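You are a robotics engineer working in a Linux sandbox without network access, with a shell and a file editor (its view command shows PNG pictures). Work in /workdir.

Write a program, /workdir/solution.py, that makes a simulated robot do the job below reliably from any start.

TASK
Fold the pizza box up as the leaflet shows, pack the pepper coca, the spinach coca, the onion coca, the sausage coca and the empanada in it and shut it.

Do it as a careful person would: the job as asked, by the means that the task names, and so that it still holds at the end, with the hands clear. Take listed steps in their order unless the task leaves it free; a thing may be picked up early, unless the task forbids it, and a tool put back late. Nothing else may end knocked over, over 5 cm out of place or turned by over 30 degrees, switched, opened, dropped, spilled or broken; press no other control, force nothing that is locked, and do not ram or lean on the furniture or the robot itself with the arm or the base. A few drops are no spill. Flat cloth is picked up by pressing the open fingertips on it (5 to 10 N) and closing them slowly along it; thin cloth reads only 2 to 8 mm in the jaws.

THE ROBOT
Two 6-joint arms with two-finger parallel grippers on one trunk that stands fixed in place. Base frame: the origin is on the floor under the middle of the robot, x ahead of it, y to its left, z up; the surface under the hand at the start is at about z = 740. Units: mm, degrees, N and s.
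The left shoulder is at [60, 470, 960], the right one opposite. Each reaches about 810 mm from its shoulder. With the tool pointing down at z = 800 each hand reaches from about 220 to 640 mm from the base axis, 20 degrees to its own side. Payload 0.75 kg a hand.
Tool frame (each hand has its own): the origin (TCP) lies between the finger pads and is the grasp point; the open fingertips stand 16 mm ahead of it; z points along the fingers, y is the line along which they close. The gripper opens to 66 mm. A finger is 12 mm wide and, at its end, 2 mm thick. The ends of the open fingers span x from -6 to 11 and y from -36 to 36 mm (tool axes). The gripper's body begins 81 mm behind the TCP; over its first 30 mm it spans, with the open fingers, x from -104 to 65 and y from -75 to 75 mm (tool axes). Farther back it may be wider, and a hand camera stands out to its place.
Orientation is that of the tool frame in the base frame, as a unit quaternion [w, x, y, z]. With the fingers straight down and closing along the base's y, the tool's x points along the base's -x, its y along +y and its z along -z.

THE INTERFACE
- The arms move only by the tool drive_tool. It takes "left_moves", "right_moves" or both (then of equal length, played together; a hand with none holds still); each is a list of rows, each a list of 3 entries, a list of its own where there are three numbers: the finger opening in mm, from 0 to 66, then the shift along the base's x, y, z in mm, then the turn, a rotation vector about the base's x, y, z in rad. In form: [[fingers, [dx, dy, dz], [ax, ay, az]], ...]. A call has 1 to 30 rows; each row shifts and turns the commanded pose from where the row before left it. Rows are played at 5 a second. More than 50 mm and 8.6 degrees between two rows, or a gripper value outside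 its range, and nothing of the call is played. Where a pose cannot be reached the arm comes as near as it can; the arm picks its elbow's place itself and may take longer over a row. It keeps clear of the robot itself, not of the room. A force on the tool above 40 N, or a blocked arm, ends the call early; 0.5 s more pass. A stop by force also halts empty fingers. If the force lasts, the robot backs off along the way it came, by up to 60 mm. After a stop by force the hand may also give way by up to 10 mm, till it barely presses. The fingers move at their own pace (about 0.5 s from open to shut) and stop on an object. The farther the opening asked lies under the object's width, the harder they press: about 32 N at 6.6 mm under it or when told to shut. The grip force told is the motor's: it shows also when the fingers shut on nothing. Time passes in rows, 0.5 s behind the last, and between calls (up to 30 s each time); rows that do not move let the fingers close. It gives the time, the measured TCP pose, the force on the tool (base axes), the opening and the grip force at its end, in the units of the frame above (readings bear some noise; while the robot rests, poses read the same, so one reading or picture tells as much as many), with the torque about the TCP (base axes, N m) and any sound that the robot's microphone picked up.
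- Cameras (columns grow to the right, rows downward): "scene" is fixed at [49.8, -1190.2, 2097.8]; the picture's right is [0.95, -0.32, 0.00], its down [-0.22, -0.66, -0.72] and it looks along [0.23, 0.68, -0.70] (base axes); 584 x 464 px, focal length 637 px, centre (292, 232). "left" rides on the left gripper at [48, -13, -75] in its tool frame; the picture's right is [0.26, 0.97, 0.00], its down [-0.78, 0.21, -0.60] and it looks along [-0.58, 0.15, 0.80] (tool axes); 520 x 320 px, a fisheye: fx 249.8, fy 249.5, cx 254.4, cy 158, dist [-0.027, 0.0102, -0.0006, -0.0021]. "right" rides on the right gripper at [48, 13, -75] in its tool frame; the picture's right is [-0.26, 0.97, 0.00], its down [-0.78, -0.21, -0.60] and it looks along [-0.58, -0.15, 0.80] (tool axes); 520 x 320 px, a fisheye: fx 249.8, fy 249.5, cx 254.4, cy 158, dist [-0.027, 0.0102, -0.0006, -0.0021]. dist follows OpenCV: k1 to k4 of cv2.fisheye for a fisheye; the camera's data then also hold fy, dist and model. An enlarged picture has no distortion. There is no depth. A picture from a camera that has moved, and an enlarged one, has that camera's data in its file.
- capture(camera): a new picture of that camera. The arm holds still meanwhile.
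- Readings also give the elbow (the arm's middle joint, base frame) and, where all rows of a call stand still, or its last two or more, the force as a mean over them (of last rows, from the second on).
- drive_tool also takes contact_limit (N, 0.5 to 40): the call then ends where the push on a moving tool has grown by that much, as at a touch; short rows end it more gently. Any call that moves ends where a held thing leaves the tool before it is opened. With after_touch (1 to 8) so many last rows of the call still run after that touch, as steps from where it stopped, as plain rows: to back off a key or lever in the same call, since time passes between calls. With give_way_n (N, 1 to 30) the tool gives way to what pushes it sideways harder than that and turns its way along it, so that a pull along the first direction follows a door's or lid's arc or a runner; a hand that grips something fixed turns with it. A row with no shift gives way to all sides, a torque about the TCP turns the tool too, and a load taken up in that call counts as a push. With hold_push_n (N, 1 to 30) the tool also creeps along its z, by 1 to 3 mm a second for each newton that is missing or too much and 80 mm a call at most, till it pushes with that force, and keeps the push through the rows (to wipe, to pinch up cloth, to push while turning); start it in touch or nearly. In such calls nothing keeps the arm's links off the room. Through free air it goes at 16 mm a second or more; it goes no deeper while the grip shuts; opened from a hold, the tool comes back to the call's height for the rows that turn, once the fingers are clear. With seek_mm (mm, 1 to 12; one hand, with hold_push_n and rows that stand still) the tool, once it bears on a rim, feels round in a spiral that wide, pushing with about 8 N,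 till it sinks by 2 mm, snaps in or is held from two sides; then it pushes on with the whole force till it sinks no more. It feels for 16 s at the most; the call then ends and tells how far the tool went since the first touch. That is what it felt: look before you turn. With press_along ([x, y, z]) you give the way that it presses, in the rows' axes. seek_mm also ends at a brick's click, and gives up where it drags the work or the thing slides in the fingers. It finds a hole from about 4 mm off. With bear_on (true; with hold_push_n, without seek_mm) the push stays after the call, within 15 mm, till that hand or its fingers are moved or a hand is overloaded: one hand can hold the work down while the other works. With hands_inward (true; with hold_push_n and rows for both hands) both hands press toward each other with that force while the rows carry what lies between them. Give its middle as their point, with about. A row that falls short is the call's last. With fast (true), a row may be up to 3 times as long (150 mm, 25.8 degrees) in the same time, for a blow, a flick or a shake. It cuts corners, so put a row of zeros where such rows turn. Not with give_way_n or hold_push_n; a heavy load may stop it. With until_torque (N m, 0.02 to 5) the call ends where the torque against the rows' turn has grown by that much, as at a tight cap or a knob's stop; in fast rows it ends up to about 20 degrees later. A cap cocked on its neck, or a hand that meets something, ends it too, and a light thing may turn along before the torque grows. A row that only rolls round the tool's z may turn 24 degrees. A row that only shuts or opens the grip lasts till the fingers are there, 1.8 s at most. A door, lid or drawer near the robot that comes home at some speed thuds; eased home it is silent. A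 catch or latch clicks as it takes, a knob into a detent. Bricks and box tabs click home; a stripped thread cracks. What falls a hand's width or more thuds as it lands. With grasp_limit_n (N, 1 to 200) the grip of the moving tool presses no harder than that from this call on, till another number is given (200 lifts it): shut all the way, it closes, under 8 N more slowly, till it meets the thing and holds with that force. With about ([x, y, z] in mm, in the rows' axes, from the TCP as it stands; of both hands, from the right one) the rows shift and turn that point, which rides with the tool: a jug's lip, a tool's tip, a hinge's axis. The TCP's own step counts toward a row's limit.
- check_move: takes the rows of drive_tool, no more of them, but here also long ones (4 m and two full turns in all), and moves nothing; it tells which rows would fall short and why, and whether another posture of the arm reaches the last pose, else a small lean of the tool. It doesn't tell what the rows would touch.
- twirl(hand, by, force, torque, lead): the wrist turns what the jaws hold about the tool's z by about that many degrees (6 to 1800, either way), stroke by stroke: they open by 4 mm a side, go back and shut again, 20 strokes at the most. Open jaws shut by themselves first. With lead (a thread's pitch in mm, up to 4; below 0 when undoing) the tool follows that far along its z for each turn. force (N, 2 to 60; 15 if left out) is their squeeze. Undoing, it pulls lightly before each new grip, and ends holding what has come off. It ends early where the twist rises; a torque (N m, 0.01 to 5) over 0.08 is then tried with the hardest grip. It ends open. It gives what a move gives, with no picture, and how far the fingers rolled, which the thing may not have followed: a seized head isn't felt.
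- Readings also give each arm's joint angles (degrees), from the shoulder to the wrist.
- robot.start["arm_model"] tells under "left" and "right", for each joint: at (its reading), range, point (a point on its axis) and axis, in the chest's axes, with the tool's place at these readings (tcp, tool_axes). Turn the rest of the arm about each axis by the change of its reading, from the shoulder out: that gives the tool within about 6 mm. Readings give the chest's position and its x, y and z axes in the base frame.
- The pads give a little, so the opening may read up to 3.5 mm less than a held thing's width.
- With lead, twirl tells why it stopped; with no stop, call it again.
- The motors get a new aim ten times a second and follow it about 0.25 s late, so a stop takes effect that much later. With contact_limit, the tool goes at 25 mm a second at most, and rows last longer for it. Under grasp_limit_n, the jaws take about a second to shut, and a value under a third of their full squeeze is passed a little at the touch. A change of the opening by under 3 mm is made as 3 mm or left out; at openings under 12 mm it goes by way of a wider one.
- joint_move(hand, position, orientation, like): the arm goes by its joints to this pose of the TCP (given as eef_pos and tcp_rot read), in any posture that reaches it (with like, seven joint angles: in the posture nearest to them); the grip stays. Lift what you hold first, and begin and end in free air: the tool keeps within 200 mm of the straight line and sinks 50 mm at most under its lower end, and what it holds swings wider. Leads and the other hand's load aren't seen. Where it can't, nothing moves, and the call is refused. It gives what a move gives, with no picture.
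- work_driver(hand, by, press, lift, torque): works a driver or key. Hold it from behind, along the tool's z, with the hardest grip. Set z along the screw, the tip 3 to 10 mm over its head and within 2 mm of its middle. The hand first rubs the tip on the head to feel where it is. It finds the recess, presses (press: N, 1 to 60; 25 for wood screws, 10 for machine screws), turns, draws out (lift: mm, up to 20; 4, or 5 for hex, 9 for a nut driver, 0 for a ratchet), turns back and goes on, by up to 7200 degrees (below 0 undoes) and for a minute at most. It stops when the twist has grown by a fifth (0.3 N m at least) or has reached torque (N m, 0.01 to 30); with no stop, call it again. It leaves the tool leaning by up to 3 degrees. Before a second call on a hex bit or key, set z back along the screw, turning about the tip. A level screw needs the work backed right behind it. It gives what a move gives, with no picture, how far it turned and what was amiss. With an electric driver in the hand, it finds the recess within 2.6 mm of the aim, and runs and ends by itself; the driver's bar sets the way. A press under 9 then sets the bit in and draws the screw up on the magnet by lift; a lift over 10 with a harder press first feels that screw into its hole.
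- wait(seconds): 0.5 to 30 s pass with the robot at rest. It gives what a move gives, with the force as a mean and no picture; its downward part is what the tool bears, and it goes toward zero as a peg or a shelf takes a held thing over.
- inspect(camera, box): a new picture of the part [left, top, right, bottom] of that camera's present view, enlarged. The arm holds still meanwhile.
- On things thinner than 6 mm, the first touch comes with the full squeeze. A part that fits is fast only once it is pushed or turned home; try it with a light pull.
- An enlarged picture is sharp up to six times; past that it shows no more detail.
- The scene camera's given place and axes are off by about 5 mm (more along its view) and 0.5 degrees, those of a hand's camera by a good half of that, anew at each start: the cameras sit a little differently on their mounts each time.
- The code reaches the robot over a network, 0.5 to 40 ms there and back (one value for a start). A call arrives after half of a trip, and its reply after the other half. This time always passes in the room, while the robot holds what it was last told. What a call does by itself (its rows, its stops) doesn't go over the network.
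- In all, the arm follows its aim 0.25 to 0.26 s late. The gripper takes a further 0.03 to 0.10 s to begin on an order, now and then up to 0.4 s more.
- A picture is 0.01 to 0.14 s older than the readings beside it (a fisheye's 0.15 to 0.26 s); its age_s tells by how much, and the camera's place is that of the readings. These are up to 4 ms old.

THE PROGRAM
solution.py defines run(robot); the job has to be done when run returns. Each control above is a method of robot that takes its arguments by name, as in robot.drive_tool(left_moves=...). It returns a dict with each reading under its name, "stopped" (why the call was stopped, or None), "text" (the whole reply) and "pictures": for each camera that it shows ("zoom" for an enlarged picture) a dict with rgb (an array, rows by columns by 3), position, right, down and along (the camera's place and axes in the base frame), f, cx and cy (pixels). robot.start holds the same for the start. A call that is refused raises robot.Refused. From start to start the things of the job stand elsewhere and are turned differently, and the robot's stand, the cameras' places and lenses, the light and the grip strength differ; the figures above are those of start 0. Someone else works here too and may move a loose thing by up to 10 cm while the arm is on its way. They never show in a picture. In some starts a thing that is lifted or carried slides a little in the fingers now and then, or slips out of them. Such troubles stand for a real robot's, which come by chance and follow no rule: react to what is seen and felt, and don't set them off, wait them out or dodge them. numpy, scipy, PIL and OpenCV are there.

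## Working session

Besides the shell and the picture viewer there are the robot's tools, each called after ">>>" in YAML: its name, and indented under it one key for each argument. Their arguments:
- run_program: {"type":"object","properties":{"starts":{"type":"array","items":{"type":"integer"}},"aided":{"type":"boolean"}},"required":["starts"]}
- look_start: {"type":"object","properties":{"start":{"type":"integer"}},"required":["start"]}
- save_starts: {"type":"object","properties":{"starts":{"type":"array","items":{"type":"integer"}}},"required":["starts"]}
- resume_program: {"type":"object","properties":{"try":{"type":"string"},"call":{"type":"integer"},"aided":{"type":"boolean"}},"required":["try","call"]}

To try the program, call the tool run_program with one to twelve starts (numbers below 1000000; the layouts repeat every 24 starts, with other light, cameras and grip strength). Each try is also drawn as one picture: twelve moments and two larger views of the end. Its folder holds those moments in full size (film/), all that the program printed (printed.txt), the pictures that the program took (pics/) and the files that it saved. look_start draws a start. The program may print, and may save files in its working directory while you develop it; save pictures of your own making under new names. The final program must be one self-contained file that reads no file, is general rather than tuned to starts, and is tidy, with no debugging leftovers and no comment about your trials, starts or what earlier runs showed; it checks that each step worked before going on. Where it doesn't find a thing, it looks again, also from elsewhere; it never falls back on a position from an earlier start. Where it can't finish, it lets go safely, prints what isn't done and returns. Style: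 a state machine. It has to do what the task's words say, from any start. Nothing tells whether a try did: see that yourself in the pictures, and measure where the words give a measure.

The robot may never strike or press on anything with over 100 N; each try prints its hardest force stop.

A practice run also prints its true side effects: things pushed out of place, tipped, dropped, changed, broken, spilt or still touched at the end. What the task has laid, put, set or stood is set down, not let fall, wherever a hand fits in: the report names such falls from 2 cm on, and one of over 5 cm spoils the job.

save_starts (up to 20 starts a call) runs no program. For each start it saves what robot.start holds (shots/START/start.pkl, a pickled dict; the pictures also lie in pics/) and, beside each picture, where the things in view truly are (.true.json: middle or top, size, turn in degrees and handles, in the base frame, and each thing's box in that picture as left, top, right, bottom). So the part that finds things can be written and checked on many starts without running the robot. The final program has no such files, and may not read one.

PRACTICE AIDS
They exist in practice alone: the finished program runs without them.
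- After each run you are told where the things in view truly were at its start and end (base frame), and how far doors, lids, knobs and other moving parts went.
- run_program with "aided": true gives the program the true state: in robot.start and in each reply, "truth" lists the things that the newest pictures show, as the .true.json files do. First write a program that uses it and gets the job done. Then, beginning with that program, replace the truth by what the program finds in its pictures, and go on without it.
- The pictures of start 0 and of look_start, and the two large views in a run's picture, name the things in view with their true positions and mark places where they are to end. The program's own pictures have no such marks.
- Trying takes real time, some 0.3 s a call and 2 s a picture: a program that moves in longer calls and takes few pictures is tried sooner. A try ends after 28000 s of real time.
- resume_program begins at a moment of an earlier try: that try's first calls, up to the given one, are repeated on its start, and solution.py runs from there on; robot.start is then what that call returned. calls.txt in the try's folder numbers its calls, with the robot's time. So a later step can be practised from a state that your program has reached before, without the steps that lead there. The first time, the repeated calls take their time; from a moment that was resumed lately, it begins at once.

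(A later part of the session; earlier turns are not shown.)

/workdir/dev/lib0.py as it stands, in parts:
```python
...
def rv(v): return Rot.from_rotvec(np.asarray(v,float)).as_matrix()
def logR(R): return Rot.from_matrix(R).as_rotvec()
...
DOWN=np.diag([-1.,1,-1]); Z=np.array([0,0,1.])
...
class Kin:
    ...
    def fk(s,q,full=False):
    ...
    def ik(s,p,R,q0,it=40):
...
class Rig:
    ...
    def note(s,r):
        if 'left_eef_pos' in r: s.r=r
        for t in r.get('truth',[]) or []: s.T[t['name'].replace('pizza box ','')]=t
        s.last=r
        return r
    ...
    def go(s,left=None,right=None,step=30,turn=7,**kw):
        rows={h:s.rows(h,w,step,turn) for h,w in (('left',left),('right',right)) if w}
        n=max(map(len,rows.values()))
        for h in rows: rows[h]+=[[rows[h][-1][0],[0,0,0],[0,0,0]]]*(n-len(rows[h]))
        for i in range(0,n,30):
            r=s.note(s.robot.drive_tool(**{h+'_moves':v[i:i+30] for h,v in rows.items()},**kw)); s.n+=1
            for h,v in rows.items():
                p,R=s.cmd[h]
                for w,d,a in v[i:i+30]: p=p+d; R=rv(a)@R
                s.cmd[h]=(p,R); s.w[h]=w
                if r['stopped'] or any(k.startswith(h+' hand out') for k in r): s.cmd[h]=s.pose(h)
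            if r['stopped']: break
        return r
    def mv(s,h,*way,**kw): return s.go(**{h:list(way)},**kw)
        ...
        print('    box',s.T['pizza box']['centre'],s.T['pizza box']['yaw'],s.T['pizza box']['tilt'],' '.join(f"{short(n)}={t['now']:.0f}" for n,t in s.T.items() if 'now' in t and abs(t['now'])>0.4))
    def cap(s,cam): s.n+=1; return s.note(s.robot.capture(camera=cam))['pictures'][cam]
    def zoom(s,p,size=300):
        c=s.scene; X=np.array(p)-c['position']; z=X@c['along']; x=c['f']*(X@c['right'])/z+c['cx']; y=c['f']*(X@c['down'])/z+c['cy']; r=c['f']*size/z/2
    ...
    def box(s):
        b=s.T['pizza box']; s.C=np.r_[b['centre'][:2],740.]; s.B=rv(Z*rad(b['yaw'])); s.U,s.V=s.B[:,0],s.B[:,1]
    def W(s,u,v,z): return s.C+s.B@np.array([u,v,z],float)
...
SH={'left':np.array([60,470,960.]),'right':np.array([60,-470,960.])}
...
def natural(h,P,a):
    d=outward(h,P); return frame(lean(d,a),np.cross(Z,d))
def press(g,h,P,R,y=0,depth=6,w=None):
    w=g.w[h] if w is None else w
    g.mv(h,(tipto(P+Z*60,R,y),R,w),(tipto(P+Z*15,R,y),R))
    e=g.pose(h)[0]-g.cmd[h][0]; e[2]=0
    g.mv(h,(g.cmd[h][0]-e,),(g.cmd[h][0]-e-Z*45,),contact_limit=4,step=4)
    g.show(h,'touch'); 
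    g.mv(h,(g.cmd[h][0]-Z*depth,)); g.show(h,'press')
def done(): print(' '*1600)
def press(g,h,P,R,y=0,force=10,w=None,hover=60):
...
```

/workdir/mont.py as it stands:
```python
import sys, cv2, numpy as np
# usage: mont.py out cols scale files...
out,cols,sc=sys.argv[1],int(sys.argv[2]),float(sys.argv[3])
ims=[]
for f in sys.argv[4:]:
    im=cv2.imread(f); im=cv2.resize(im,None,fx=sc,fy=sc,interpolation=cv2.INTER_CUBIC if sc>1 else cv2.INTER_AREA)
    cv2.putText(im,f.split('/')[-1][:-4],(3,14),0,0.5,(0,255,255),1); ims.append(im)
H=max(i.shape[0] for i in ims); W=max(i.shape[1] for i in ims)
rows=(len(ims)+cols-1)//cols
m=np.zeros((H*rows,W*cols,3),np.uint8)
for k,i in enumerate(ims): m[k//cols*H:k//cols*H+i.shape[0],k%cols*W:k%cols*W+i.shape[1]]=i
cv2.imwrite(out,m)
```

```bash
cd /workdir; R=$(ls -d runs/* | tail -1); head -28 $R/printed.txt | cut -c1-300; P=$R/pics;  python3 mont.py view/a.png 3 0.9 $(ls $P/*_zoom.png) $(ls $P/*_right.png | sed -n 3,5p)
```

```text
0 right hand would fall short: row 3 (row 3: the arm would meet the robot's body; short by 82.0 mm and 0.0 degrees; no clear posture reaches the last pose from here)
15 right hand would fall short: row 3 (row 3: the arm would meet the robot's body; short by 120.0 mm and 0.0 degrees; no clear posture reaches the last pose from here)
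30 right hand would fall short: row 3 (row 3: the arm would meet the robot's body; short by 149.0 mm and 0.0 degrees; no clear posture reaches the last pose from here)
right hand would fall short: row 2 (row 2: the arm would meet the robot's body; short by 115.0 mm and 0.0 degrees; no clear posture reaches the last pose from here)
right hand would fall short: row 2 (row 2: the arm would meet the robot's body; short by 47.0 mm and 0.0 degrees; no clear posture reaches the last pose from here)
press left [-3.4  1.1  0.2] F [-7.5  7.6 19.8]  []
press right [ 0.   1.4 -2.4] F [0.3 0.7 6. ]  []
    box [445.0, 25.0, 741.0] 162.0 0 
in tip [166.5  71.4  -1.9] F [-0.2  1.6  6.8]     box [445.0, 25.0, 741.0] 162.0 0 
in tip [166.3  71.6  -1.8] F [2.6 2.4 6.5]     box [446.0, 25.0, 741.0] 162.0 0 
in tip [166.2  71.6  -1.9] F [2.9 3.5 6.1]     box [446.0, 25.0, 741.0] 162.0 0 
in tip [166.2  71.8  -1.8] F [3.1 5.4 6. ]     box [446.0, 25.0, 741.0] 162.0 0 
in tip [166.1  72.1  -1.7] F [3.9 5.1 6.1]     box [446.0, 25.0, 741.0] 162.0 0 
in tip [164.6  72.2  -1.9] F [ 5.5 12.2  8.2]     box [446.0, 25.0, 741.0] 162.0 0 
up tip [159.6  72.6  -1.9] F [4.2 6.2 2.4]     box [447.0, 25.0, 742.0] 162.0 0 
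up tip [157.4  73.6  -2.1] F [ 1.8  2.1 -1. ]     box [448.0, 24.0, 741.0] 163.0 0 
up tip [156.1  74.7  -1.6] F [ 2.4  1.5 -1.6]     box [448.0, 24.0, 741.0] 163.0 0 
up tip [154.5  76.1  -1.4] F [ 3.1 -1.1 -3. ]     box [449.0, 24.0, 741.0] 164.0 0 RS=0
up tip [154.3  77.6  -0.9] F [ 1.2 -3.2 -4.6]     box [449.0, 23.0, 741.0] 164.0 0 RS=1
up tip [153.3  79.6   2.1] F [ 0.8 -0.6 -4. ]     box [449.0, 23.0, 741.0] 164.0 0 RS=1
up tip [141.8  80.3   5.9] F [-0.3 -0.1 -3.3]     box [449.0, 23.0, 741.0] 164.0 0 RS=1
up tip [141.5  80.7   9.6] F [ 0.3 -1.  -4.1]     box [449.0, 23.0, 741.0] 164.0 0 RS=1
in tip [132.5  80.5  11.9] F [ 0.3  0.2 -3.2]     box [449.0, 23.0, 741.0] 164.0 0 RS=1
in tip [122.3  79.9  14.7] F [ 0.1  2.9 -2.9]     box [449.0, 23.0, 741.0] 164.0 0 RS=1
in tip [111.8  77.1  19.7] F [ 0.5  4.8 -0.7]     box [449.0, 23.0, 741.0] 164.0 0 RS=1
in tip [102.1  76.4  22.8] F [ 1.3  6.  -1.1]     box [449.0, 23.0, 741.0] 164.0 0 RS=1
in tip [92.1 76.2 26.1] F [ 1.6  6.5 -0.5]     box [449.0, 23.0, 741.0] 164.0 0 RS=1
in tip [82.5 73.9 30.7] F [1.5 9.9 1.5]     box [449.0, 23.0, 741.0] 164.0 0 RS=1
```

View /workdir/view/a.png

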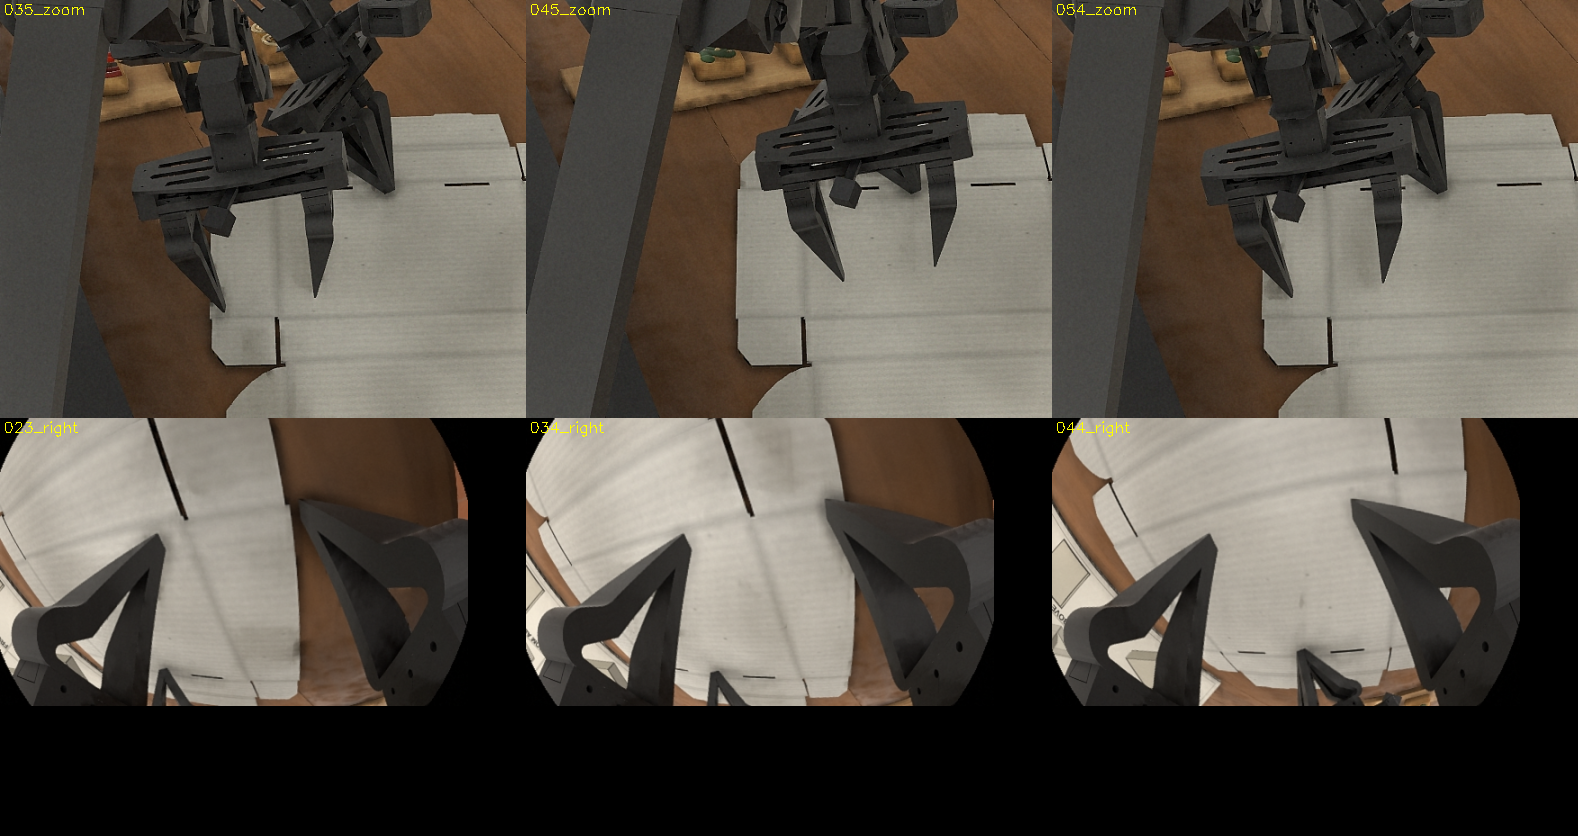

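```bash
cd /workdir
python3 - <<'EOF'
s=open('/workdir/dev/lib0.py').read()
s=s.replace("            if r['stopped']: break\n","            LOG.append(({k:v for k,v in r.items() if k not in('pictures','truth')},dict(s.cmd)))\n            if r['stopped']: break\n")
s=s.replace("def done(): print(' '*1600)","LOG=[]; PICS=[]\ndef done():\n    import pickle; pickle.dump((LOG,PICS),open('log.pkl','wb')); print(' '*1600)")
s=s.replace("    def cap(s,cam): s.n+=1; return s.note(s.robot.capture(camera=cam))['pictures'][cam]","    def cap(s,cam):\n        s.n+=1; p=s.note(s.robot.capture(camera=cam))['pictures'][cam]; PICS.append((cam,p,{k:v for k,v in s.r.items() if k not in('pictures','truth')},dict(s.T),dict(s.cmd))); return p")
open('/workdir/dev/lib0.py','w').write(s)
EOF
cat > dev/e4.py <<'EOF'
def run(robot):
    g=Rig(robot); g.scene=robot.start['pictures']['scene']; g.box(); U,V,W=g.U,g.V,g.W
    rng=np.random.default_rng(1)
    K={h:Kin(robot.start['arm_model'][h]) for h in SH}
    park={'left':np.array([330,420,950.]),'right':np.array([330,-420,950.])}
    g.go(left=[(park['left'],DOWN)],right=[(park['right'],DOWN)])
    for h in SH:
        sg=1 if h=='left' else -1
        n=0
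        while n<22:
            p=np.array([rng.uniform(300,520),sg*rng.uniform(-80,200),rng.uniform(815,930)])
            R=rv(np.r_[rng.normal(0,.3,2),0])@natural(h,p,rng.uniform(0,40))@rv(Z*rng.uniform(-1.5,1.5))
            q,e=K[h].ik(p,R,g.q(h))
            if e>1 or q[2]<25 or abs(q[5])>150 or R[2,2]>-0.6 or (p-R[:,2]*200)[0]<230: continue
            g.mv(h,(p,R),(None,),(None,)); g.cap(h); n+=1
        g.mv(h,(park[h],DOWN))
    # stiffness: lean on the table beside the blank
    for h in SH:
        P=np.array([300,(450 if h=='left' else -300),740.]) if 0 else W(0,0,3)
        R=natural(h,P,30); press(g,h,P,R,force=22,w=0)
        c=g.cmd[h][0]
        for d in ([8,0,0],[-8,0,0],[0,4,0],[0,-4,0]):
            g.mv(h,(c+d,R),(None,),(None,),(None,))
        for a in ([.05,0,0],[-.05,0,0],[0,.05,0],[0,-.05,0],[0,0,.08],[0,0,-.08]):
            g.mv(h,(c,rv(a)@R),(None,),(None,),(None,))
        g.mv(h,(c+Z*120,R),(park[h],DOWN))
    done()
EOF
cat dev/lib0.py dev/e4.py > solution.py
```

```text
(no output)
```

>>> run_program:
  starts: [21,3]
  aided: true

```text
start 21: the program ran to its end; ended at 192 s after 123 calls; force stops 1, the hardest at 40 N; side effects: none; picture: runs/010_start21/film.png
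truly, at the start (base frame, mm): pizza box middle [376.0, 18.0, 741.0], turned 171.0 degrees; pepper coca middle [400.0, 286.0, 760.0], turned -65.0 degrees; pizza box inside top [376.0, 17.0, 743.0], turned 171.0 degrees; spinach coca middle [473.0, 328.0, 760.0], turned -66.0 degrees; onion coca middle [547.0, 371.0, 760.0], turned -56.0 degrees; sausage coca middle [445.0, -457.0, 760.0], turned 99.0 degrees; empanada middle [361.0, -470.0, 760.0], turned 102.0 degrees; pizza box back wall middle [359.0, -98.0, 741.0], turned to -0.0 degrees (shut 90.0, open 0.0); pizza box lid middle [342.0, -208.0, 741.0], turned to 0.0 degrees (shut 90.0, open 0.0); pizza box right back ear middle [233.0, -78.0, 741.0], turned to 0.0 degrees (shut 90.0, open 0.0); pizza box right lid wing middle [226.0, -194.0, 741.0], turned to 0.0 degrees (shut 90.0, open 0.0); pizza box right front ear middle [268.0, 153.0, 741.0], turned to -0.0 degrees (shut 90.0, open 0.0); pizza box left back ear middle [485.0, -116.0, 741.0], turned to 0.0 degrees (shut 90.0, open 0.0); pizza box left lid wing middle [458.0, -229.0, 741.0], turned to 0.0 degrees (shut 90.0, open 0.0); pizza box front wall middle [394.0, 134.0, 741.0], turned to -0.0 degrees (shut 90.0, open 0.0); pizza box wall top middle [398.0, 163.0, 741.0], turned to -0.0 degrees (shut 90.0, open 0.0)
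truly, at the end (base frame, mm): pizza box middle [387.0, 16.0, 741.0], turned 172.0 degrees; pepper coca middle [401.0, 290.0, 760.0], turned -65.0 degrees; pizza box inside top [386.0, 14.0, 743.0], turned 172.0 degrees; spinach coca middle [475.0, 332.0, 760.0], turned -67.0 degrees; onion coca middle [549.0, 373.0, 760.0], turned -57.0 degrees; sausage coca middle [445.0, -457.0, 760.0], turned 99.0 degrees; empanada middle [361.0, -470.0, 760.0], turned 102.0 degrees; serving board middle [403.0, -463.0, 745.0], turned 99.0 degrees; pizza box lid flap middle [340.0, -318.0, 741.0], turned to 0.0 degrees (shut 90.0, open 0.0); serving board middle [475.0, 332.0, 745.0], turned -61.0 degrees; pizza box lid middle [355.0, -211.0, 741.0], turned to -0.0 degrees (shut 90.0, open 0.0); pizza box left lid wing middle [470.0, -231.0, 742.0], turned to 0.0 degrees (shut 90.0, open 0.0); pizza box inner wall middle [411.0, 189.0, 742.0], turned to 0.1 degrees (shut 90.0, open 0.0); pizza box right lid wing middle [239.0, -198.0, 742.0], turned to 0.1 degrees (shut 90.0, open 0.0); pizza box wall top middle [407.0, 161.0, 742.0], turned to 0.1 degrees (shut 90.0, open 0.0); pizza box right front ear middle [277.0, 150.0, 742.0], turned to 0.0 degrees (shut 90.0, open 0.0)
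truly, parts that move: pizza box back wall turns from 90 (shut) to 0 (open) degrees: -0 at the start, -0 to -0 on the way, 0 at the end; pizza box lid turns from 90 (shut) to 0 (open) degrees: 0 at the start, 0 to 0 on the way, -0 at the end; pizza box right back ear turns from 90 (shut) to 0 (open) degrees: 0 at the start, 0 to 0.2 on the way, 0.2 at the end; pizza box right lid wing turns from 90 (shut) to 0 (open) degrees: 0 at the start, 0 to 0.1 on the way, 0.1 at the end; pizza box right front ear turns from 90 (shut) to 0 (open) degrees: -0 at the start, -0 to -0 on the way, 0 at the end; pizza box left back ear turns from 90 (shut) to 0 (open) degrees: 0 at the start, 0 to 0.2 on the way, 0.2 at the end; pizza box left lid wing turns from 90 (shut) to 0 (open) degrees: 0 at the start, 0 to 0 on the way, 0 at the end; pizza box front wall turns from 90 (shut) to 0 (open) degrees: -0 at the start, -0 to 0.2 on the way, 0.2 at the end
press left [-7.1  5.6  2.5] F [-6.9 10.2 23.5]  []
press right [ -6.7 -10.5   8.5] F [ -8.1 -13.2  25.4]  []

start 3: the program ran to its end; ended at 203 s after 126 calls; force stops 1, the hardest at 40 N; side effects: none; picture: runs/010_start3/film.png
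truly, at the start (base frame, mm): pizza box middle [367.0, -36.0, 741.0], turned 176.0 degrees; pepper coca middle [501.0, 427.0, 760.0], turned 127.0 degrees; pizza box inside top [367.0, -38.0, 743.0], turned 176.0 degrees; spinach coca middle [438.0, 370.0, 760.0], turned 126.0 degrees; onion coca middle [375.0, 312.0, 760.0], turned 136.0 degrees; sausage coca middle [334.0, -503.0, 760.0], turned -132.0 degrees; empanada middle [397.0, -560.0, 760.0], turned -129.0 degrees; pizza box inner wall middle [381.0, 138.0, 741.0], turned to -0.0 degrees (shut 90.0, open 0.0); pizza box wall top middle [379.0, 109.0, 741.0], turned to -0.0 degrees (shut 90.0, open 0.0); pizza box front wall middle [376.0, 80.0, 741.0], turned to -0.0 degrees (shut 90.0, open 0.0); pizza box left front ear middle [503.0, 71.0, 741.0], turned to -0.0 degrees (shut 90.0, open 0.0); pizza box right front ear middle [250.0, 90.0, 741.0], turned to -0.0 degrees (shut 90.0, open 0.0); pizza box left side middle [494.0, -46.0, 741.0], turned to 0.0 degrees (shut 90.0, open 0.0); pizza box back wall middle [358.0, -153.0, 741.0], turned to -0.0 degrees (shut 90.0, open 0.0); pizza box lid middle [350.0, -265.0, 741.0], turned to 0.0 degrees (shut 90.0, open 0.0); pizza box right side middle [240.0, -27.0, 741.0], turned to 0.0 degrees (shut 90.0, open 0.0)
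truly, at the end (base frame, mm): pizza box middle [380.0, -38.0, 741.0], turned 176.0 degrees; pizza box inside top [380.0, -40.0, 743.0], turned 176.0 degrees; spinach coca middle [438.0, 370.0, 760.0], turned 126.0 degrees; onion coca middle [375.0, 312.0, 760.0], turned 136.0 degrees; sausage coca middle [334.0, -503.0, 760.0], turned -132.0 degrees; empanada middle [397.0, -560.0, 760.0], turned -129.0 degrees; pizza box lid flap middle [357.0, -374.0, 741.0], turned to 0.0 degrees (shut 90.0, open 0.0); serving board middle [366.0, -532.0, 745.0], turned -132.0 degrees; serving board middle [438.0, 370.0, 745.0], turned 132.0 degrees; pizza box lid middle [364.0, -267.0, 741.0], turned to -0.0 degrees (shut 90.0, open 0.0); pizza box right lid wing middle [247.0, -262.0, 742.0], turned to 0.0 degrees (shut 90.0, open 0.0); pizza box left lid wing middle [480.0, -278.0, 742.0], turned to 0.0 degrees (shut 90.0, open 0.0); pizza box back wall middle [372.0, -155.0, 741.0], turned to 0.0 degrees (shut 90.0, open 0.0); pizza box right back ear middle [245.0, -146.0, 742.0], turned to 0.1 degrees (shut 90.0, open 0.0); pizza box inner wall middle [392.0, 136.0, 742.0], turned to -0.0 degrees (shut 90.0, open 0.0); pizza box left back ear middle [498.0, -163.0, 742.0], turned to 0.2 degrees (shut 90.0, open 0.0)
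truly, parts that move: pizza box inner wall turns from 90 (shut) to 0 (open) degrees: -0 at the start, -0 to -0 on the way, -0 at the end; pizza box wall top turns from 90 (shut) to 0 (open) degrees: -0 at the start, -0 to -0 on the way, -0 at the end; pizza box front wall turns from 90 (shut) to 0 (open) degrees: -0 at the start, -0 to 0.1 on the way, 0.1 at the end; pizza box left front ear turns from 90 (shut) to 0 (open) degrees: -0 at the start, -0 to -0 on the way, 0 at the end; pizza box right front ear turns from 90 (shut) to 0 (open) degrees: -0 at the start, -0 to -0 on the way, 0 at the end; pizza box left side turns from 90 (shut) to 0 (open) degrees: 0 at the start, 0 to 0.1 on the way, 0.1 at the end; pizza box back wall turns from 90 (shut) to 0 (open) degrees: -0 at the start, -0 to -0 on the way, 0 at the end; pizza box lid turns from 90 (shut) to 0 (open) degrees: 0 at the start, 0 to 0 on the way, -0 at the end
press left [-8.7  9.2  0.5] F [-6.1 12.6 24.4]  []
press right [ -7.  -10.    3.7] F [ -7.4 -10.8  24.6]  []
```

```bash
cd /workdir; cat > dev/an1.py <<'EOF'
import pickle,sys
exec(open('dev/lib0.py').read())
np.set_printoptions(precision=2)
for run,st in (('runs/010_start21',21),('runs/010_start3',3)):
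    LOG,PICS=pickle.load(open(run+'/log.pkl','rb'))
    s=pickle.load(open(f'shots/{st}/start.pkl','rb'))
    for h in SH:
        k=Kin(s['arm_model'][h]); D=[];T=[];M=[];E=[]; qp=None
        for r,cmd in LOG:
            q=np.array(r[h+'_joint angles'])[[0,1,3,4,5,6]]
            p,R,P,A=k.fk(q,True); J=np.r_[np.cross(A,p-P).T,A.T]
            qq=r[h+'_tcp_rot']; pm=np.array(r[h+'_eef_pos']); Rm=Rot.from_quat([qq[1],qq[2],qq[3],qq[0]]).as_matrix()
            dq=np.degrees(np.linalg.solve(J,np.r_[cmd[h][0]-pm,logR(cmd[h][1]@Rm.T)]))
            tau=J.T@np.r_[r[h+'_contact_force'],np.array(r[h+'_moment'])*1000]/1000
            if qp is not None and abs(q-qp).max()>0.15 and not r['stopped']:
                D.append(dq);T.append(tau);M.append(q-qp);E.append(np.r_[pm-p,np.degrees(logR(Rm@R.T))])
            qp=q
        D,T,M=map(np.array,(D,T,M))
        print(st,h,len(D),'fk err',np.abs(E).max(0))
        print('  K Nm/deg',np.array([-(D[:,j]@T[:,j])/(D[:,j]@D[:,j]) for j in range(6)]),'corr',np.array([np.corrcoef(D[:,j],T[:,j])[0,1] for j in range(6)]))
        for j in range(6):
            m=(abs(M[:,j])>2)&(np.arange(len(D))<24)
            print('   j',j,'pos',np.percentile(D[m&(M[:,j]>0),j],[15,50,85]),'neg',np.percentile(D[m&(M[:,j]<0),j],[15,50,85]))
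EOF
python3 dev/an1.py
```

```text
21 left 40 fk err [0.61 0.57 0.71 0.15 0.15 0.18]
  K Nm/deg [0.32 3.52 1.05 0.   0.36 0.  ] corr [-0.53 -0.86 -0.37 -0.1  -0.42 -0.37]
   j 0 pos [0.37 0.5  0.62] neg [0.07 0.32 0.5 ]
   j 1 pos [-0.62 -0.02  0.34] neg [-1.75 -1.35 -0.58]
   j 2 pos [-0.77 -0.29  0.84] neg [-0.98 -0.24  1.04]
   j 3 pos [-3.72 -0.63  0.22] neg [-2.88 -1.63 -0.65]
   j 4 pos [-1.58 -0.28  1.17] neg [-2.35 -1.08  0.7 ]
   j 5 pos [0.22 0.92 3.51] neg [-0.03  0.52  3.23]
21 right 40 fk err [0.63 0.73 0.62 0.13 0.15 0.14]
  K Nm/deg [ 0.22  3.25  0.86 -0.    0.24  0.01] corr [-0.12 -0.85 -0.16 -0.07 -0.36 -0.12]
   j 0 pos [0.04 0.39 0.6 ] neg [-0.07  0.25  0.39]
   j 1 pos [-1.06  0.07  1.33] neg [-1.78 -1.39 -0.3 ]
   j 2 pos [0.11 1.36 1.73] neg [-1.03  0.62  1.87]
   j 3 pos [-1.02 -0.69  0.86] neg [-2.23 -1.4   0.56]
   j 4 pos [-2.43 -1.21 -0.24] neg [-2.17 -0.98 -0.53]
   j 5 pos [-0.09  0.06  1.05] neg [-0.36  1.02  2.38]
3 left 42 fk err [0.56 0.49 0.74 0.13 0.15 0.18]
  K Nm/deg [ 0.27  3.44  1.27 -0.01  0.18  0.01] corr [-0.23 -0.88 -0.3  -0.25 -0.27 -0.14]
   j 0 pos [0.22 0.41 0.53] neg [-0.34  0.23  0.32]
   j 1 pos [-0.9  -0.03  0.54] neg [-1.72 -1.13 -0.54]
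   j 2 pos [-0.17  0.33  1.44] neg [-0.92  0.08  1.33]
   j 3 pos [-1.65 -0.3   0.48] neg [-2.53 -1.76 -0.53]
   j 4 pos [-2.02 -0.26  0.9 ] neg [-3.05 -1.34  0.5 ]
   j 5 pos [-0.16  0.75  2.48] neg [-0.25  0.19  2.08]
3 right 40 fk err [0.7  0.51 0.86 0.13 0.15 0.11]
  K Nm/deg [ 0.03  3.48  1.7   0.    0.06 -0.  ] corr [-0.26 -0.82 -0.64  0.18 -0.12  0.02]
   j 0 pos [-0.05  0.48  0.94] neg [-0.1   0.23  0.63]
   j 1 pos [-0.61  0.03  0.57] neg [-1.89 -1.23 -0.2 ]
   j 2 pos [0.51 1.02 2.07] neg [-0.91  0.31  1.31]
   j 3 pos [-2.56 -0.62  1.18] neg [-3.35 -1.99 -0.29]
   j 4 pos [-1.84 -0.37  0.06] neg [-1.55 -0.49  0.03]
   j 5 pos [-0.5   0.64  1.25] neg [-0.21  2.07  3.61]
```

```bash
cd /workdir; cat > dev/an2.py <<'EOF'
import pickle,sys
exec(open('dev/lib0.py').read())
np.set_printoptions(precision=2)
run,st=('runs/010_start3',3)
LOG,PICS=pickle.load(open(run+'/log.pkl','rb'))
s=pickle.load(open(f'shots/{st}/start.pkl','rb'))
h='left'
k=Kin(s['arm_model'][h]); qp=None; cp=None
for r,cmd in LOG:
    q=np.array(r[h+'_joint angles'])[[0,1,3,4,5,6]]
    p,R,P,A=k.fk(q,True); J=np.r_[np.cross(A,p-P).T,A.T]
    qq=r[h+'_tcp_rot']; pm=np.array(r[h+'_eef_pos']); Rm=Rot.from_quat([qq[1],qq[2],qq[3],qq[0]]).as_matrix()
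    dq=np.degrees(np.linalg.solve(J,np.r_[cmd[h][0]-pm,logR(cmd[h][1]@Rm.T)]))
    tau=J.T@np.r_[r[h+'_contact_force'],np.array(r[h+'_moment'])*1000]/1000
    if cp is not None and (abs(cp[0]-cmd[h][0]).max()>0 or abs(cp[1]-cmd[h][1]).max()>0):
        f=lambda v,n=1:' '.join(f'{x:5.{n}f}' for x in v)
        print(''.join('+' if x>1 else '-' if x<-1 else '.' for x in q-qp),f(cmd[h][0]-pm),'|',f(np.degrees(logR(cmd[h][1]@Rm.T))),'|',f(tau,2),'R' if any('reach' in x for x in r) else '','S' if r['stopped'] else '')
    qp=q; cp=cmd[h]
EOF
python3 dev/an2.py
```

```text
++-+--   3.2  -1.2  -1.9 |   0.4  -1.4   0.3 |  0.37  0.36  1.75 -0.30  0.73  0.04  
++--++   3.2  -3.0  -0.8 |  -0.1  -1.7   0.2 |  0.06  0.34  2.11 -0.05  1.35  0.03  
+-+--+   3.1  -3.6   8.7 |  -1.4  -2.1   0.6 |  0.05  0.61 -1.34 -0.00 -0.86  0.05  
-+-+.-   2.5  -1.4   4.3 |  -0.6  -1.4   1.1 |  1.43  0.13  1.63 -0.14  1.31 -0.07  
+-+-++  -0.1  -0.8  16.6 |  -1.2  -0.4   0.1 | -0.06  0.24 -1.59 -0.08 -1.26 -0.08  
-+-+++   2.3  -1.8   0.3 |  -0.4   0.4  -0.2 |  0.50  0.93  2.35 -0.24  1.57 -0.02  
--+.--   1.3   1.1  10.3 |   0.1  -2.2   0.5 | -0.42  0.07 -1.69  0.03 -1.35 -0.01  
+-++--   1.4  -1.7   5.7 |  -1.0  -2.7   1.0 | -0.42  0.15 -1.73  0.04 -0.83 -0.04  
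++--++   0.1  -0.8  -2.3 |  -0.4  -1.2   0.4 |  0.82  0.69  2.22 -0.17  1.35 -0.05  
--+.-+   4.9   0.9   4.6 |   0.0  -0.3   0.0 | -0.11  0.53  1.25 -0.14  0.72  0.02  
++-.+-   2.2  -1.6  -0.3 |   0.4  -1.7  -0.4 |  0.64  1.25  2.69 -0.16  1.62 -0.01  
--++--  -0.5   1.3   5.2 |  -0.5  -2.3   0.8 | -0.84  0.57 -1.53 -0.02 -1.09 -0.02  
-+-+++   0.2   1.4  -2.1 |  -0.3   0.8  -0.6 |  0.56 -0.43  0.71 -0.18  0.85 -0.06  
+-+---  -2.2   0.3   6.3 |  -0.0  -2.3  -0.1 |  0.05 -0.01 -2.50  0.16 -1.46  0.06  
++-.--   1.3  -1.8   1.5 |  -1.7  -1.8   0.8 |  1.04  0.05  1.47  0.04  0.73 -0.04  
--++++   3.3  -0.3  15.6 |  -0.3  -1.4   0.9 |  0.47  1.70  0.89 -0.12  0.18 -0.09  
+++--+  -1.0   1.8  -2.7 |   1.0   0.0  -0.1 | -0.22 -0.88 -0.68  0.09 -0.18  0.09  
-+-++-   2.4   0.9   3.1 |   0.0  -2.1   0.1 |  1.25  0.57  2.25 -0.05  1.59  0.04  
+-++-+  -0.4   0.4   6.2 |   0.3  -0.7  -0.3 | -0.45  0.61 -1.42  0.13 -0.83 -0.08  
.+--+-   2.3   0.7   3.9 |  -0.5  -2.5   0.6 | -0.09 -0.06  1.60  0.07  1.25  0.04  
.-++-+  -1.1   1.7   3.7 |   0.4  -0.5   0.2 | -0.13  0.00 -1.73 -0.01 -0.83 -0.08  
++--++   2.4  -1.5   6.6 |   0.3  -1.0   0.4 | -0.92  0.41  2.16  0.06  1.90  0.05  
--+++-  -2.0   4.5  -1.0 |   0.7   0.2   0.0 | -0.15 -0.09 -1.96 -0.12 -1.40  0.01  
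++-+--  -0.5  -3.2   1.6 |   0.3  -0.6   0.3 |  0.39 -0.72  0.33 -0.02  0.35 -0.06  
.+..-.  -3.4  -0.3  -9.0 |   1.2  -0.0   0.2 | -0.25 -4.99 -0.31 -0.07  0.57 -0.04  
......  -5.3   3.1 -13.8 |   1.8   0.3   0.2 | -0.55 -7.62 -1.70 -0.04  0.16 -0.00  
......  -6.5   5.0 -18.4 |   2.3   0.7   0.1 | -0.35 -9.01 -1.96  0.03  0.16  0.05  
......  -7.1   5.9 -21.4 |   2.5   0.9   0.1 | -0.02 -10.08 -2.37 -0.05  0.03 -0.06  
......  -7.7   7.3 -23.9 |   2.8   0.9   0.1 | -0.38 -10.76 -2.43 -0.11  0.08 -0.08  
......  -8.0   7.8 -25.3 |   3.0   1.2   0.1 | -0.94 -11.38 -3.13 -0.18 -0.24 -0.10  
......  -8.3   8.2 -26.7 |   3.0   1.1   0.2 | -0.75 -11.48 -2.90 -0.16 -0.11 -0.10  
......   0.0   0.0   0.0 |   0.0   0.0   0.0 | -0.22 -0.48  0.01  0.04 -0.05  0.05  S
...-.+ -17.9   8.3 -26.6 |   3.2   2.1  -0.8 | -1.19 -8.97 -6.06 -0.25 -2.09 -0.12  
...+.-  -9.7  12.5 -26.6 |   3.2   1.9   0.1 |  0.12 -9.34 -6.56 -0.07 -2.34 -0.09  
..-.+. -10.6   6.2 -26.6 |   2.8   1.6  -0.3 | -1.19 -9.70 -2.05 -0.11 -0.01  0.00  
..--++ -10.8  10.4 -27.0 |   3.4   2.0  -0.2 | -0.46 -8.31 -4.67 -0.05 -1.56  0.06  
..++--  -9.8  10.1 -26.2 |   2.6   1.7  -0.1 | -0.67 -10.11 -4.81 -0.09 -1.42 -0.09  
..-.+. -10.5  10.5 -26.8 |   3.3   2.3  -0.0 |  0.65 -8.49 -4.39  0.10 -1.43 -0.05  
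+.+--+ -11.3   9.7 -26.7 |   2.9   1.8  -0.4 | -0.36 -10.40 -5.72 -0.06 -1.75  0.07  
..-.++ -11.8   9.4 -27.1 |   3.0   2.3  -0.3 | -0.75 -8.59 -4.52 -0.26 -1.35 -0.07  
-..+.-  -9.6  11.2 -26.6 |   2.8   2.2  -0.2 |  0.05 -9.04 -3.86 -0.00 -1.09 -0.07  
--+-++  -0.5   5.8  -5.1 |  -0.2  -0.0   0.3 | -0.05  0.80  0.56  0.12 -0.30  0.06  
```

```bash
cd /workdir; cat > dev/e5.py <<'EOF'
def run(robot):
    g=Rig(robot); g.scene=robot.start['pictures']['scene']; g.box(); U,V,W=g.U,g.V,g.W
    K={h:Kin(robot.start['arm_model'][h]) for h in SH}
    for P in ({'left':np.array([380,150,900.]),'right':np.array([480,-120,900.])},):
        R={h:natural(h,P[h],a)@rv(Z*.5) for h,a in (('left',10),('right',30))}
        g.go(**{h:[(P[h],R[h])] for h in SH})
        q={h:K[h].ik(P[h],R[h],g.q(h))[0] for h in SH}
        for j in range(6):
            for d in (3,1,1,-.5,-.5,-1,-1,-1,-1,-3,.5,.5,1,1):
                for h in SH: q[h][j]+=d
                g.go(**{h:[K[h].fk(q[h]),(None,),(None,)] for h in SH},step=8,turn=1)
    done()
EOF
cat dev/lib0.py dev/e5.py > solution.py
cat > dev/an3.py <<'EOF'
import pickle,sys,glob
exec(open('dev/lib0.py').read())
run=sorted(glob.glob('runs/*'))[-1]; st=int(run.split('start')[1])
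LOG,PICS=pickle.load(open(run+'/log.pkl','rb'))
s=pickle.load(open(f'shots/{st}/start.pkl','rb'))
f=lambda v,n=1:' '.join(f'{x:5.{n}f}' for x in v)
for h in SH:
    k=Kin(s['arm_model'][h]); D=[];T=[]
    for r,cmd in LOG[-84:]:
        q=np.array(r[h+'_joint angles'])[[0,1,3,4,5,6]]
        p,R,P,A=k.fk(q,True); J=np.r_[np.cross(A,p-P).T,A.T]
        qq=r[h+'_tcp_rot']; pm=np.array(r[h+'_eef_pos']); Rm=Rot.from_quat([qq[1],qq[2],qq[3],qq[0]]).as_matrix()
        D.append(np.degrees(np.linalg.solve(J,np.r_[cmd[h][0]-pm,logR(cmd[h][1]@Rm.T)])))
        T.append(J.T@np.r_[r[h+'_contact_force'],np.array(r[h+'_moment'])*1000]/1000)
    D=np.array(D);T=np.array(T)
    print(h,q)
    for j in range(6):
        print(j,'dq ',f(D[j*14:j*14+14,j],2),' others sd',f(D[j*14:j*14+14].std(0),2)); print('  tau',f(T[j*14:j*14+14,j],2))
EOF
```

```text
(no output)
```

>>> run_program:
  starts: [3]
  aided: true

```text
start 3: the program ran to its end; ended at 115 s after 85 calls; force stops 0; side effects: none; picture: runs/011_start3/film.png
truly, at the start (base frame, mm): pizza box middle [367.0, -36.0, 741.0], turned 176.0 degrees; pepper coca middle [501.0, 427.0, 760.0], turned 127.0 degrees; pizza box inside top [367.0, -38.0, 743.0], turned 176.0 degrees; spinach coca middle [438.0, 370.0, 760.0], turned 126.0 degrees; onion coca middle [375.0, 312.0, 760.0], turned 136.0 degrees; sausage coca middle [334.0, -503.0, 760.0], turned -132.0 degrees; empanada middle [397.0, -560.0, 760.0], turned -129.0 degrees; pizza box inner wall middle [381.0, 138.0, 741.0], turned to -0.0 degrees (shut 90.0, open 0.0); pizza box wall top middle [379.0, 109.0, 741.0], turned to -0.0 degrees (shut 90.0, open 0.0); pizza box front wall middle [376.0, 80.0, 741.0], turned to -0.0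 degrees (shut 90.0, open 0.0); pizza box left front ear middle [503.0, 71.0, 741.0], turned to -0.0 degrees (shut 90.0, open 0.0); pizza box right front ear middle [250.0, 90.0, 741.0], turned to -0.0 degrees (shut 90.0, open 0.0); pizza box left side middle [494.0, -46.0, 741.0], turned to 0.0 degrees (shut 90.0, open 0.0); pizza box back wall middle [358.0, -153.0, 741.0], turned to -0.0 degrees (shut 90.0, open 0.0); pizza box lid middle [350.0, -265.0, 741.0], turned to 0.0 degrees (shut 90.0, open 0.0); pizza box right side middle [240.0, -27.0, 741.0], turned to 0.0 degrees (shut 90.0, open 0.0)
truly, at the end (base frame, mm): pizza box middle [367.0, -36.0, 741.0], turned 176.0 degrees; pepper coca middle [501.0, 427.0, 760.0], turned 127.0 degrees; pizza box inside top [367.0, -38.0, 743.0], turned 176.0 degrees; spinach coca middle [438.0, 370.0, 760.0], turned 126.0 degrees; onion coca middle [375.0, 312.0, 760.0], turned 136.0 degrees; sausage coca middle [334.0, -503.0, 760.0], turned -132.0 degrees; empanada middle [397.0, -560.0, 760.0], turned -129.0 degrees; pizza box left back ear middle [485.0, -163.0, 741.0], turned to 0.0 degrees (shut 90.0, open 0.0); pizza box inner wall middle [381.0, 138.0, 741.0], turned to -0.0 degrees (shut 90.0, open 0.0); pizza box wall top middle [379.0, 109.0, 741.0], turned to -0.0 degrees (shut 90.0, open 0.0); pizza box left side middle [494.0, -46.0, 741.0], turned to 0.0 degrees (shut 90.0, open 0.0); pizza box front wall middle [376.0, 80.0, 741.0], turned to -0.0 degrees (shut 90.0, open 0.0); pizza box back wall middle [358.0, -153.0, 741.0], turned to -0.0 degrees (shut 90.0, open 0.0); pizza box right front ear middle [250.0, 90.0, 741.0], turned to -0.0 degrees (shut 90.0, open 0.0); pizza box left lid wing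 middle [466.0, -277.0, 741.0], turned to 0.0 degrees (shut 90.0, open 0.0); pizza box left front ear middle [503.0, 71.0, 741.0], turned to -0.0 degrees (shut 90.0, open 0.0)
truly, parts that move: pizza box inner wall turns from 90 (shut) to 0 (open) degrees: -0 at the start, -0 to -0 on the way, -0 at the end; pizza box wall top turns from 90 (shut) to 0 (open) degrees: -0 at the start, -0 to -0 on the way, -0 at the end; pizza box front wall turns from 90 (shut) to 0 (open) degrees: -0 at the start, -0 to -0 on the way, -0 at the end; pizza box left front ear turns from 90 (shut) to 0 (open) degrees: -0 at the start, -0 to -0 on the way, -0 at the end; pizza box right front ear turns from 90 (shut) to 0 (open) degrees: -0 at the start, -0 to -0 on the way, -0 at the end; pizza box left side turns from 90 (shut) to 0 (open) degrees: 0 at the start, 0 to 0 on the way, 0 at the end; pizza box back wall turns from 90 (shut) to 0 (open) degrees: -0 at the start, -0 to -0 on the way, -0 at the end; pizza box lid turns from 90 (shut) to 0 (open) degrees: 0 at the start, 0 to 0 on the way, 0 at the end
```

```bash
cd /workdir; python3 dev/an3.py
```

```text
left [ 44.4  17.7  97.7   1.5  55.6 -30.4]
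0 dq   0.84  0.64  1.02  0.50  0.45  0.48  0.49  0.45  0.32  0.46  0.74  0.68  0.64  0.75  others sd  0.18  0.07  0.08  0.08  0.12  0.11
  tau -0.20  0.09 -0.54  0.22 -0.01 -0.13  0.24  0.17  0.22  0.48  0.16 -0.12 -0.18 -0.46
1 dq   0.65  0.57  0.49 -0.02 -0.47 -0.85 -0.57 -0.74 -0.72 -1.02 -0.51  0.01  0.70  0.62  others sd  0.02  0.61  0.09  0.06  0.14  0.09
  tau -0.60 -0.21 -0.08 -0.24  0.26  1.05 -0.17  0.54  0.70  1.69  0.20  0.60 -0.81 -0.40
2 dq   0.66  0.47  0.46 -0.04 -0.45 -0.10 -0.26 -0.25 -0.11 -0.15  0.44  0.51  0.73  1.11  others sd  0.03  0.13  0.45  0.12  0.12  0.13
  tau -0.72 -0.82 -1.16  0.86  1.81  0.96  1.80  1.81  1.84  2.03  0.59 -1.33 -0.81 -0.82
3 dq  -1.23 -1.18 -0.85 -1.38 -1.78 -1.57 -1.79 -1.70 -1.76 -1.83 -1.52 -1.52 -0.87 -1.10  others sd  0.02  0.05  0.15  0.33  0.14  0.18
  tau  0.10 -0.02 -0.12 -0.02  0.06 -0.02  0.03  0.19 -0.10  0.17  0.16  0.05 -0.17 -0.12
4 dq  -0.79 -0.89 -0.78 -1.55 -1.48 -1.45 -1.54 -1.87 -1.34 -1.35 -1.10 -0.79 -0.75 -1.18  others sd  0.02  0.04  0.07  0.15  0.35  0.16
  tau -0.41 -0.09 -0.16  0.88  0.31  0.25  0.50  0.84 -0.03  0.66  0.36 -0.28 -0.63 -0.48
5 dq   1.82  1.76  1.79  1.18  0.88  1.03  1.22  0.87  1.05  0.87  1.33  1.67  1.35  1.77  others sd  0.03  0.02  0.05  0.13  0.15  0.36
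  tau  0.02 -0.03 -0.00  0.02  0.03 -0.03 -0.04  0.00 -0.01  0.04 -0.00 -0.00 -0.02 -0.02
right [39.7 24.5 92.9  0.5 32.9 28. ]
0 dq  -0.00  0.09  0.16 -0.07  0.06  0.07 -0.12 -0.20 -0.04 -0.08  0.27  0.15  0.10  0.13  others sd  0.12  0.05  0.06  0.27  0.11  0.35
  tau -0.01 -0.23 -0.03  0.97 -0.26 -0.12 -0.03  0.14  0.42  0.01 -0.04 -0.12 -0.20 -0.03
1 dq   0.41  0.38  0.43 -0.05 -0.56 -1.17 -1.27 -1.21 -1.14 -1.22 -0.58 -0.06  0.49  0.52  others sd  0.03  0.71  0.09  0.27  0.17  0.32
  tau  0.05 -0.48 -0.48 -0.22  0.50  1.14  2.32  1.48  1.76  1.98  0.85 -0.13 -0.61 -0.83
2 dq  -0.45 -0.34 -0.29 -0.84 -1.22 -1.03 -1.16 -1.06 -0.82 -0.82 -0.44 -0.31 -0.46 -0.67  others sd  0.02  0.10  0.32  0.23  0.16  0.35
  tau -0.60 -1.01 -0.57  0.20  1.38  1.64  1.60  1.39  1.04  1.91  0.28 -1.09 -1.57 -1.28
3 dq   0.27 -0.66 -0.07 -0.49  0.23 -0.44 -0.14 -0.90 -0.44 -0.76 -0.27 -0.17 -0.29 -0.72  others sd  0.02  0.03  0.06  0.34  0.12  0.39
  tau  0.03 -0.03 -0.20  0.03  0.12  0.02  0.02 -0.01 -0.00  0.01 -0.02 -0.09 -0.06  0.03
4 dq   0.57  0.53  0.32  0.10  0.04 -0.33  0.15 -0.22  0.06 -0.22  0.31  0.42  0.72  0.65  others sd  0.03  0.03  0.06  0.21  0.33  0.20
  tau -0.05 -0.16 -0.24 -0.02  0.24  0.77  0.36  0.77  0.16  0.33  0.09  0.14 -0.12 -0.15
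5 dq   0.33  0.13  0.86  0.34 -0.05 -0.25 -0.27 -0.00 -0.19  0.40  0.46 -0.08  0.63  0.55  others sd  0.02  0.03  0.06  0.19  0.10  0.34
  tau  0.06  0.06 -0.07  0.02  0.07 -0.01 -0.05 -0.04 -0.05 -0.03 -0.01  0.03  0.02  0.01
```

```bash
cd /workdir; cat > dev/an4.py <<'EOF'
import pickle,sys
exec(open('dev/lib0.py').read())
np.set_printoptions(precision=2)
f=lambda v,n=1:' '.join(f'{x:6.{n}f}' for x in v)
def series(run,st,h,sel):
    LOG,PICS=pickle.load(open(run+'/log.pkl','rb'))
    s=pickle.load(open(f'shots/{st}/start.pkl','rb'))
    k=Kin(s['arm_model'][h]); D=[];T=[];JJ=[];Wr=[]
    for r,cmd in LOG:
        q=np.array(r[h+'_joint angles'])[[0,1,3,4,5,6]]
        p,R,P,A=k.fk(q,True); J=np.r_[np.cross(A,p-P).T,A.T]
        qq=r[h+'_tcp_rot']; pm=np.array(r[h+'_eef_pos']); Rm=Rot.from_quat([qq[1],qq[2],qq[3],qq[0]]).as_matrix()
        if not sel(r,pm): continue
        D.append(np.degrees(np.linalg.solve(J,np.r_[cmd[h][0]-pm,logR(cmd[h][1]@Rm.T)])))
        w=np.r_[r[h+'_contact_force'],np.array(r[h+'_moment'])*1000]
        T.append(J.T@w/1000); JJ.append(J); Wr.append(w)
    return map(np.array,(D,T,JJ,Wr))
for run,st,h in (('runs/010_start21',21,'left'),('runs/010_start21',21,'right'),('runs/010_start3',3,'right')):
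    D,T,JJ,Wr=series(run,st,h,lambda r,p:p[2]<770 and not r['stopped'])
    print(st,h)
    for d,t,w in list(zip(D,T,Wr))[::2]: print(f(d,2),'|',f(t,2),'|',f(w[:3]),f(w[3:]/1000,2))
EOF
python3 dev/an4.py
```

```text
21 left
  0.61   0.11  -0.86  -5.59   0.26   6.01 |  -0.91   0.07   1.02  -0.16   0.55  -0.06 |   -0.4    3.7    1.3   0.14   0.06  -0.06
  0.67   1.64  -0.48  -7.10   0.49   7.36 |   0.03  -8.78  -1.97  -0.04  -0.10  -0.06 |   -5.9    8.5   20.2   0.22   0.13  -0.06
  0.58   2.03  -0.33  -6.51   0.53   6.81 |  -0.12 -10.22  -2.24  -0.02  -0.14  -0.02 |   -6.9   10.2   23.5   0.26   0.12   0.00
  1.34   0.96   1.27  -7.92   1.38   8.39 |  -1.56  -9.08  -7.97  -0.03  -3.12   0.02 |    8.3   -7.0   12.6   0.05   0.03   0.02
  0.91   1.80  -0.19  -7.93   1.11   8.53 |  -0.95  -9.30  -2.67  -0.04  -0.70   0.00 |   -4.2    8.9   19.9  -0.11  -0.09   0.01
  0.63   1.35   0.77 -12.92   0.11  13.63 |  -0.15 -10.47  -5.16   0.02  -1.47  -0.09 |   -1.0    2.3   20.0   0.16   0.12  -0.13
  0.81   1.43   0.62  -8.30   1.02   8.64 |  -0.44 -10.29  -5.22  -0.04  -1.64   0.03 |   -0.5    1.9   19.5   0.18   0.09   0.06
  0.46   1.48   0.42  -9.00   0.99   9.50 |   0.33  -8.06  -4.78   0.08  -1.65  -0.08 |   -0.2   -0.7   13.8  -0.16  -0.24  -0.01
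21 right
  0.44   1.35   0.79  -1.28  -1.00   1.37 |   0.13  -7.07  -1.38   0.02   0.29   0.01 |   -5.5   -8.0   15.9  -0.23   0.14  -0.01
  0.46   1.98   0.93  -1.73  -0.71   2.22 |  -0.70  -9.98  -1.82  -0.11   0.40  -0.04 |   -6.8  -12.7   22.5  -0.33   0.17   0.03
  0.96   1.79   1.07  -0.09   1.12   0.52 |  -1.14  -9.74  -8.43  -0.10  -3.23   0.03 |    7.8    8.5   13.0  -0.07   0.05  -0.03
  0.01   1.87   1.05   0.85   0.83  -0.79 |  -0.13  -9.33  -7.21  -0.08  -2.65  -0.06 |    4.4    6.2   13.6  -0.12   0.03   0.04
  0.15   2.19   0.21   0.39   1.37  -0.19 |  -0.08  -8.47  -4.79  -0.07  -1.61   0.01 |   -0.1   -0.4   14.2   0.18  -0.11   0.00
  0.09   2.08   0.81   0.84  -0.12  -0.88 |  -0.15 -10.43  -4.90  -0.06  -1.22   0.05 |   -1.8   -3.0   19.5  -0.27   0.17  -0.08
  0.26   2.17   0.37  -0.06   0.82   0.37 |  -0.33  -9.21  -4.73  -0.13  -1.33  -0.00 |   -0.5   -1.8   16.5  -0.09   0.06   0.00
3 right
  0.42  -0.03  -0.06  -4.09  -0.34   4.66 |   0.16  -0.51   0.78  -0.03   0.49  -0.02 |   -2.3   -2.7    2.5  -0.13   0.03   0.00
  0.44   1.39   0.63  -6.18  -0.19   6.70 |   0.79  -8.88  -1.84   0.05  -0.09  -0.01 |   -7.3   -7.8   21.2  -0.26   0.20   0.02
  0.45   1.69   0.79  -6.58  -0.02   7.18 |  -0.08 -10.24  -1.91  -0.02  -0.11  -0.03 |   -7.4  -10.8   24.6  -0.26   0.19   0.04
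  1.09   0.80   2.12  -8.38   0.82   9.14 |  -0.59  -8.08  -7.35   0.03  -2.87   0.03 |    6.6    7.5   11.4  -0.03   0.05  -0.02
  0.13   0.90   2.00  -7.00   0.48   7.64 |   0.03  -8.59  -6.89   0.01  -2.56  -0.04 |    4.3    6.0   13.4  -0.09   0.07   0.05
  0.49   1.22   1.31  -5.26   1.16   5.79 |   0.13  -8.01  -4.07   0.03  -1.42   0.05 |   -1.3   -1.3   15.2   0.14  -0.07  -0.04
  0.41   1.29   1.33 -11.37   1.01  12.34 |   0.79  -9.55  -4.33   0.03  -1.56   0.05 |   -3.4   -2.2   19.1   0.01   0.04  -0.03
  0.53   1.27   1.37  -7.86   1.09   8.67 |   0.22  -8.17  -4.63  -0.02  -1.77   0.03 |   -0.5    0.0   14.8   0.21  -0.09   0.00
```

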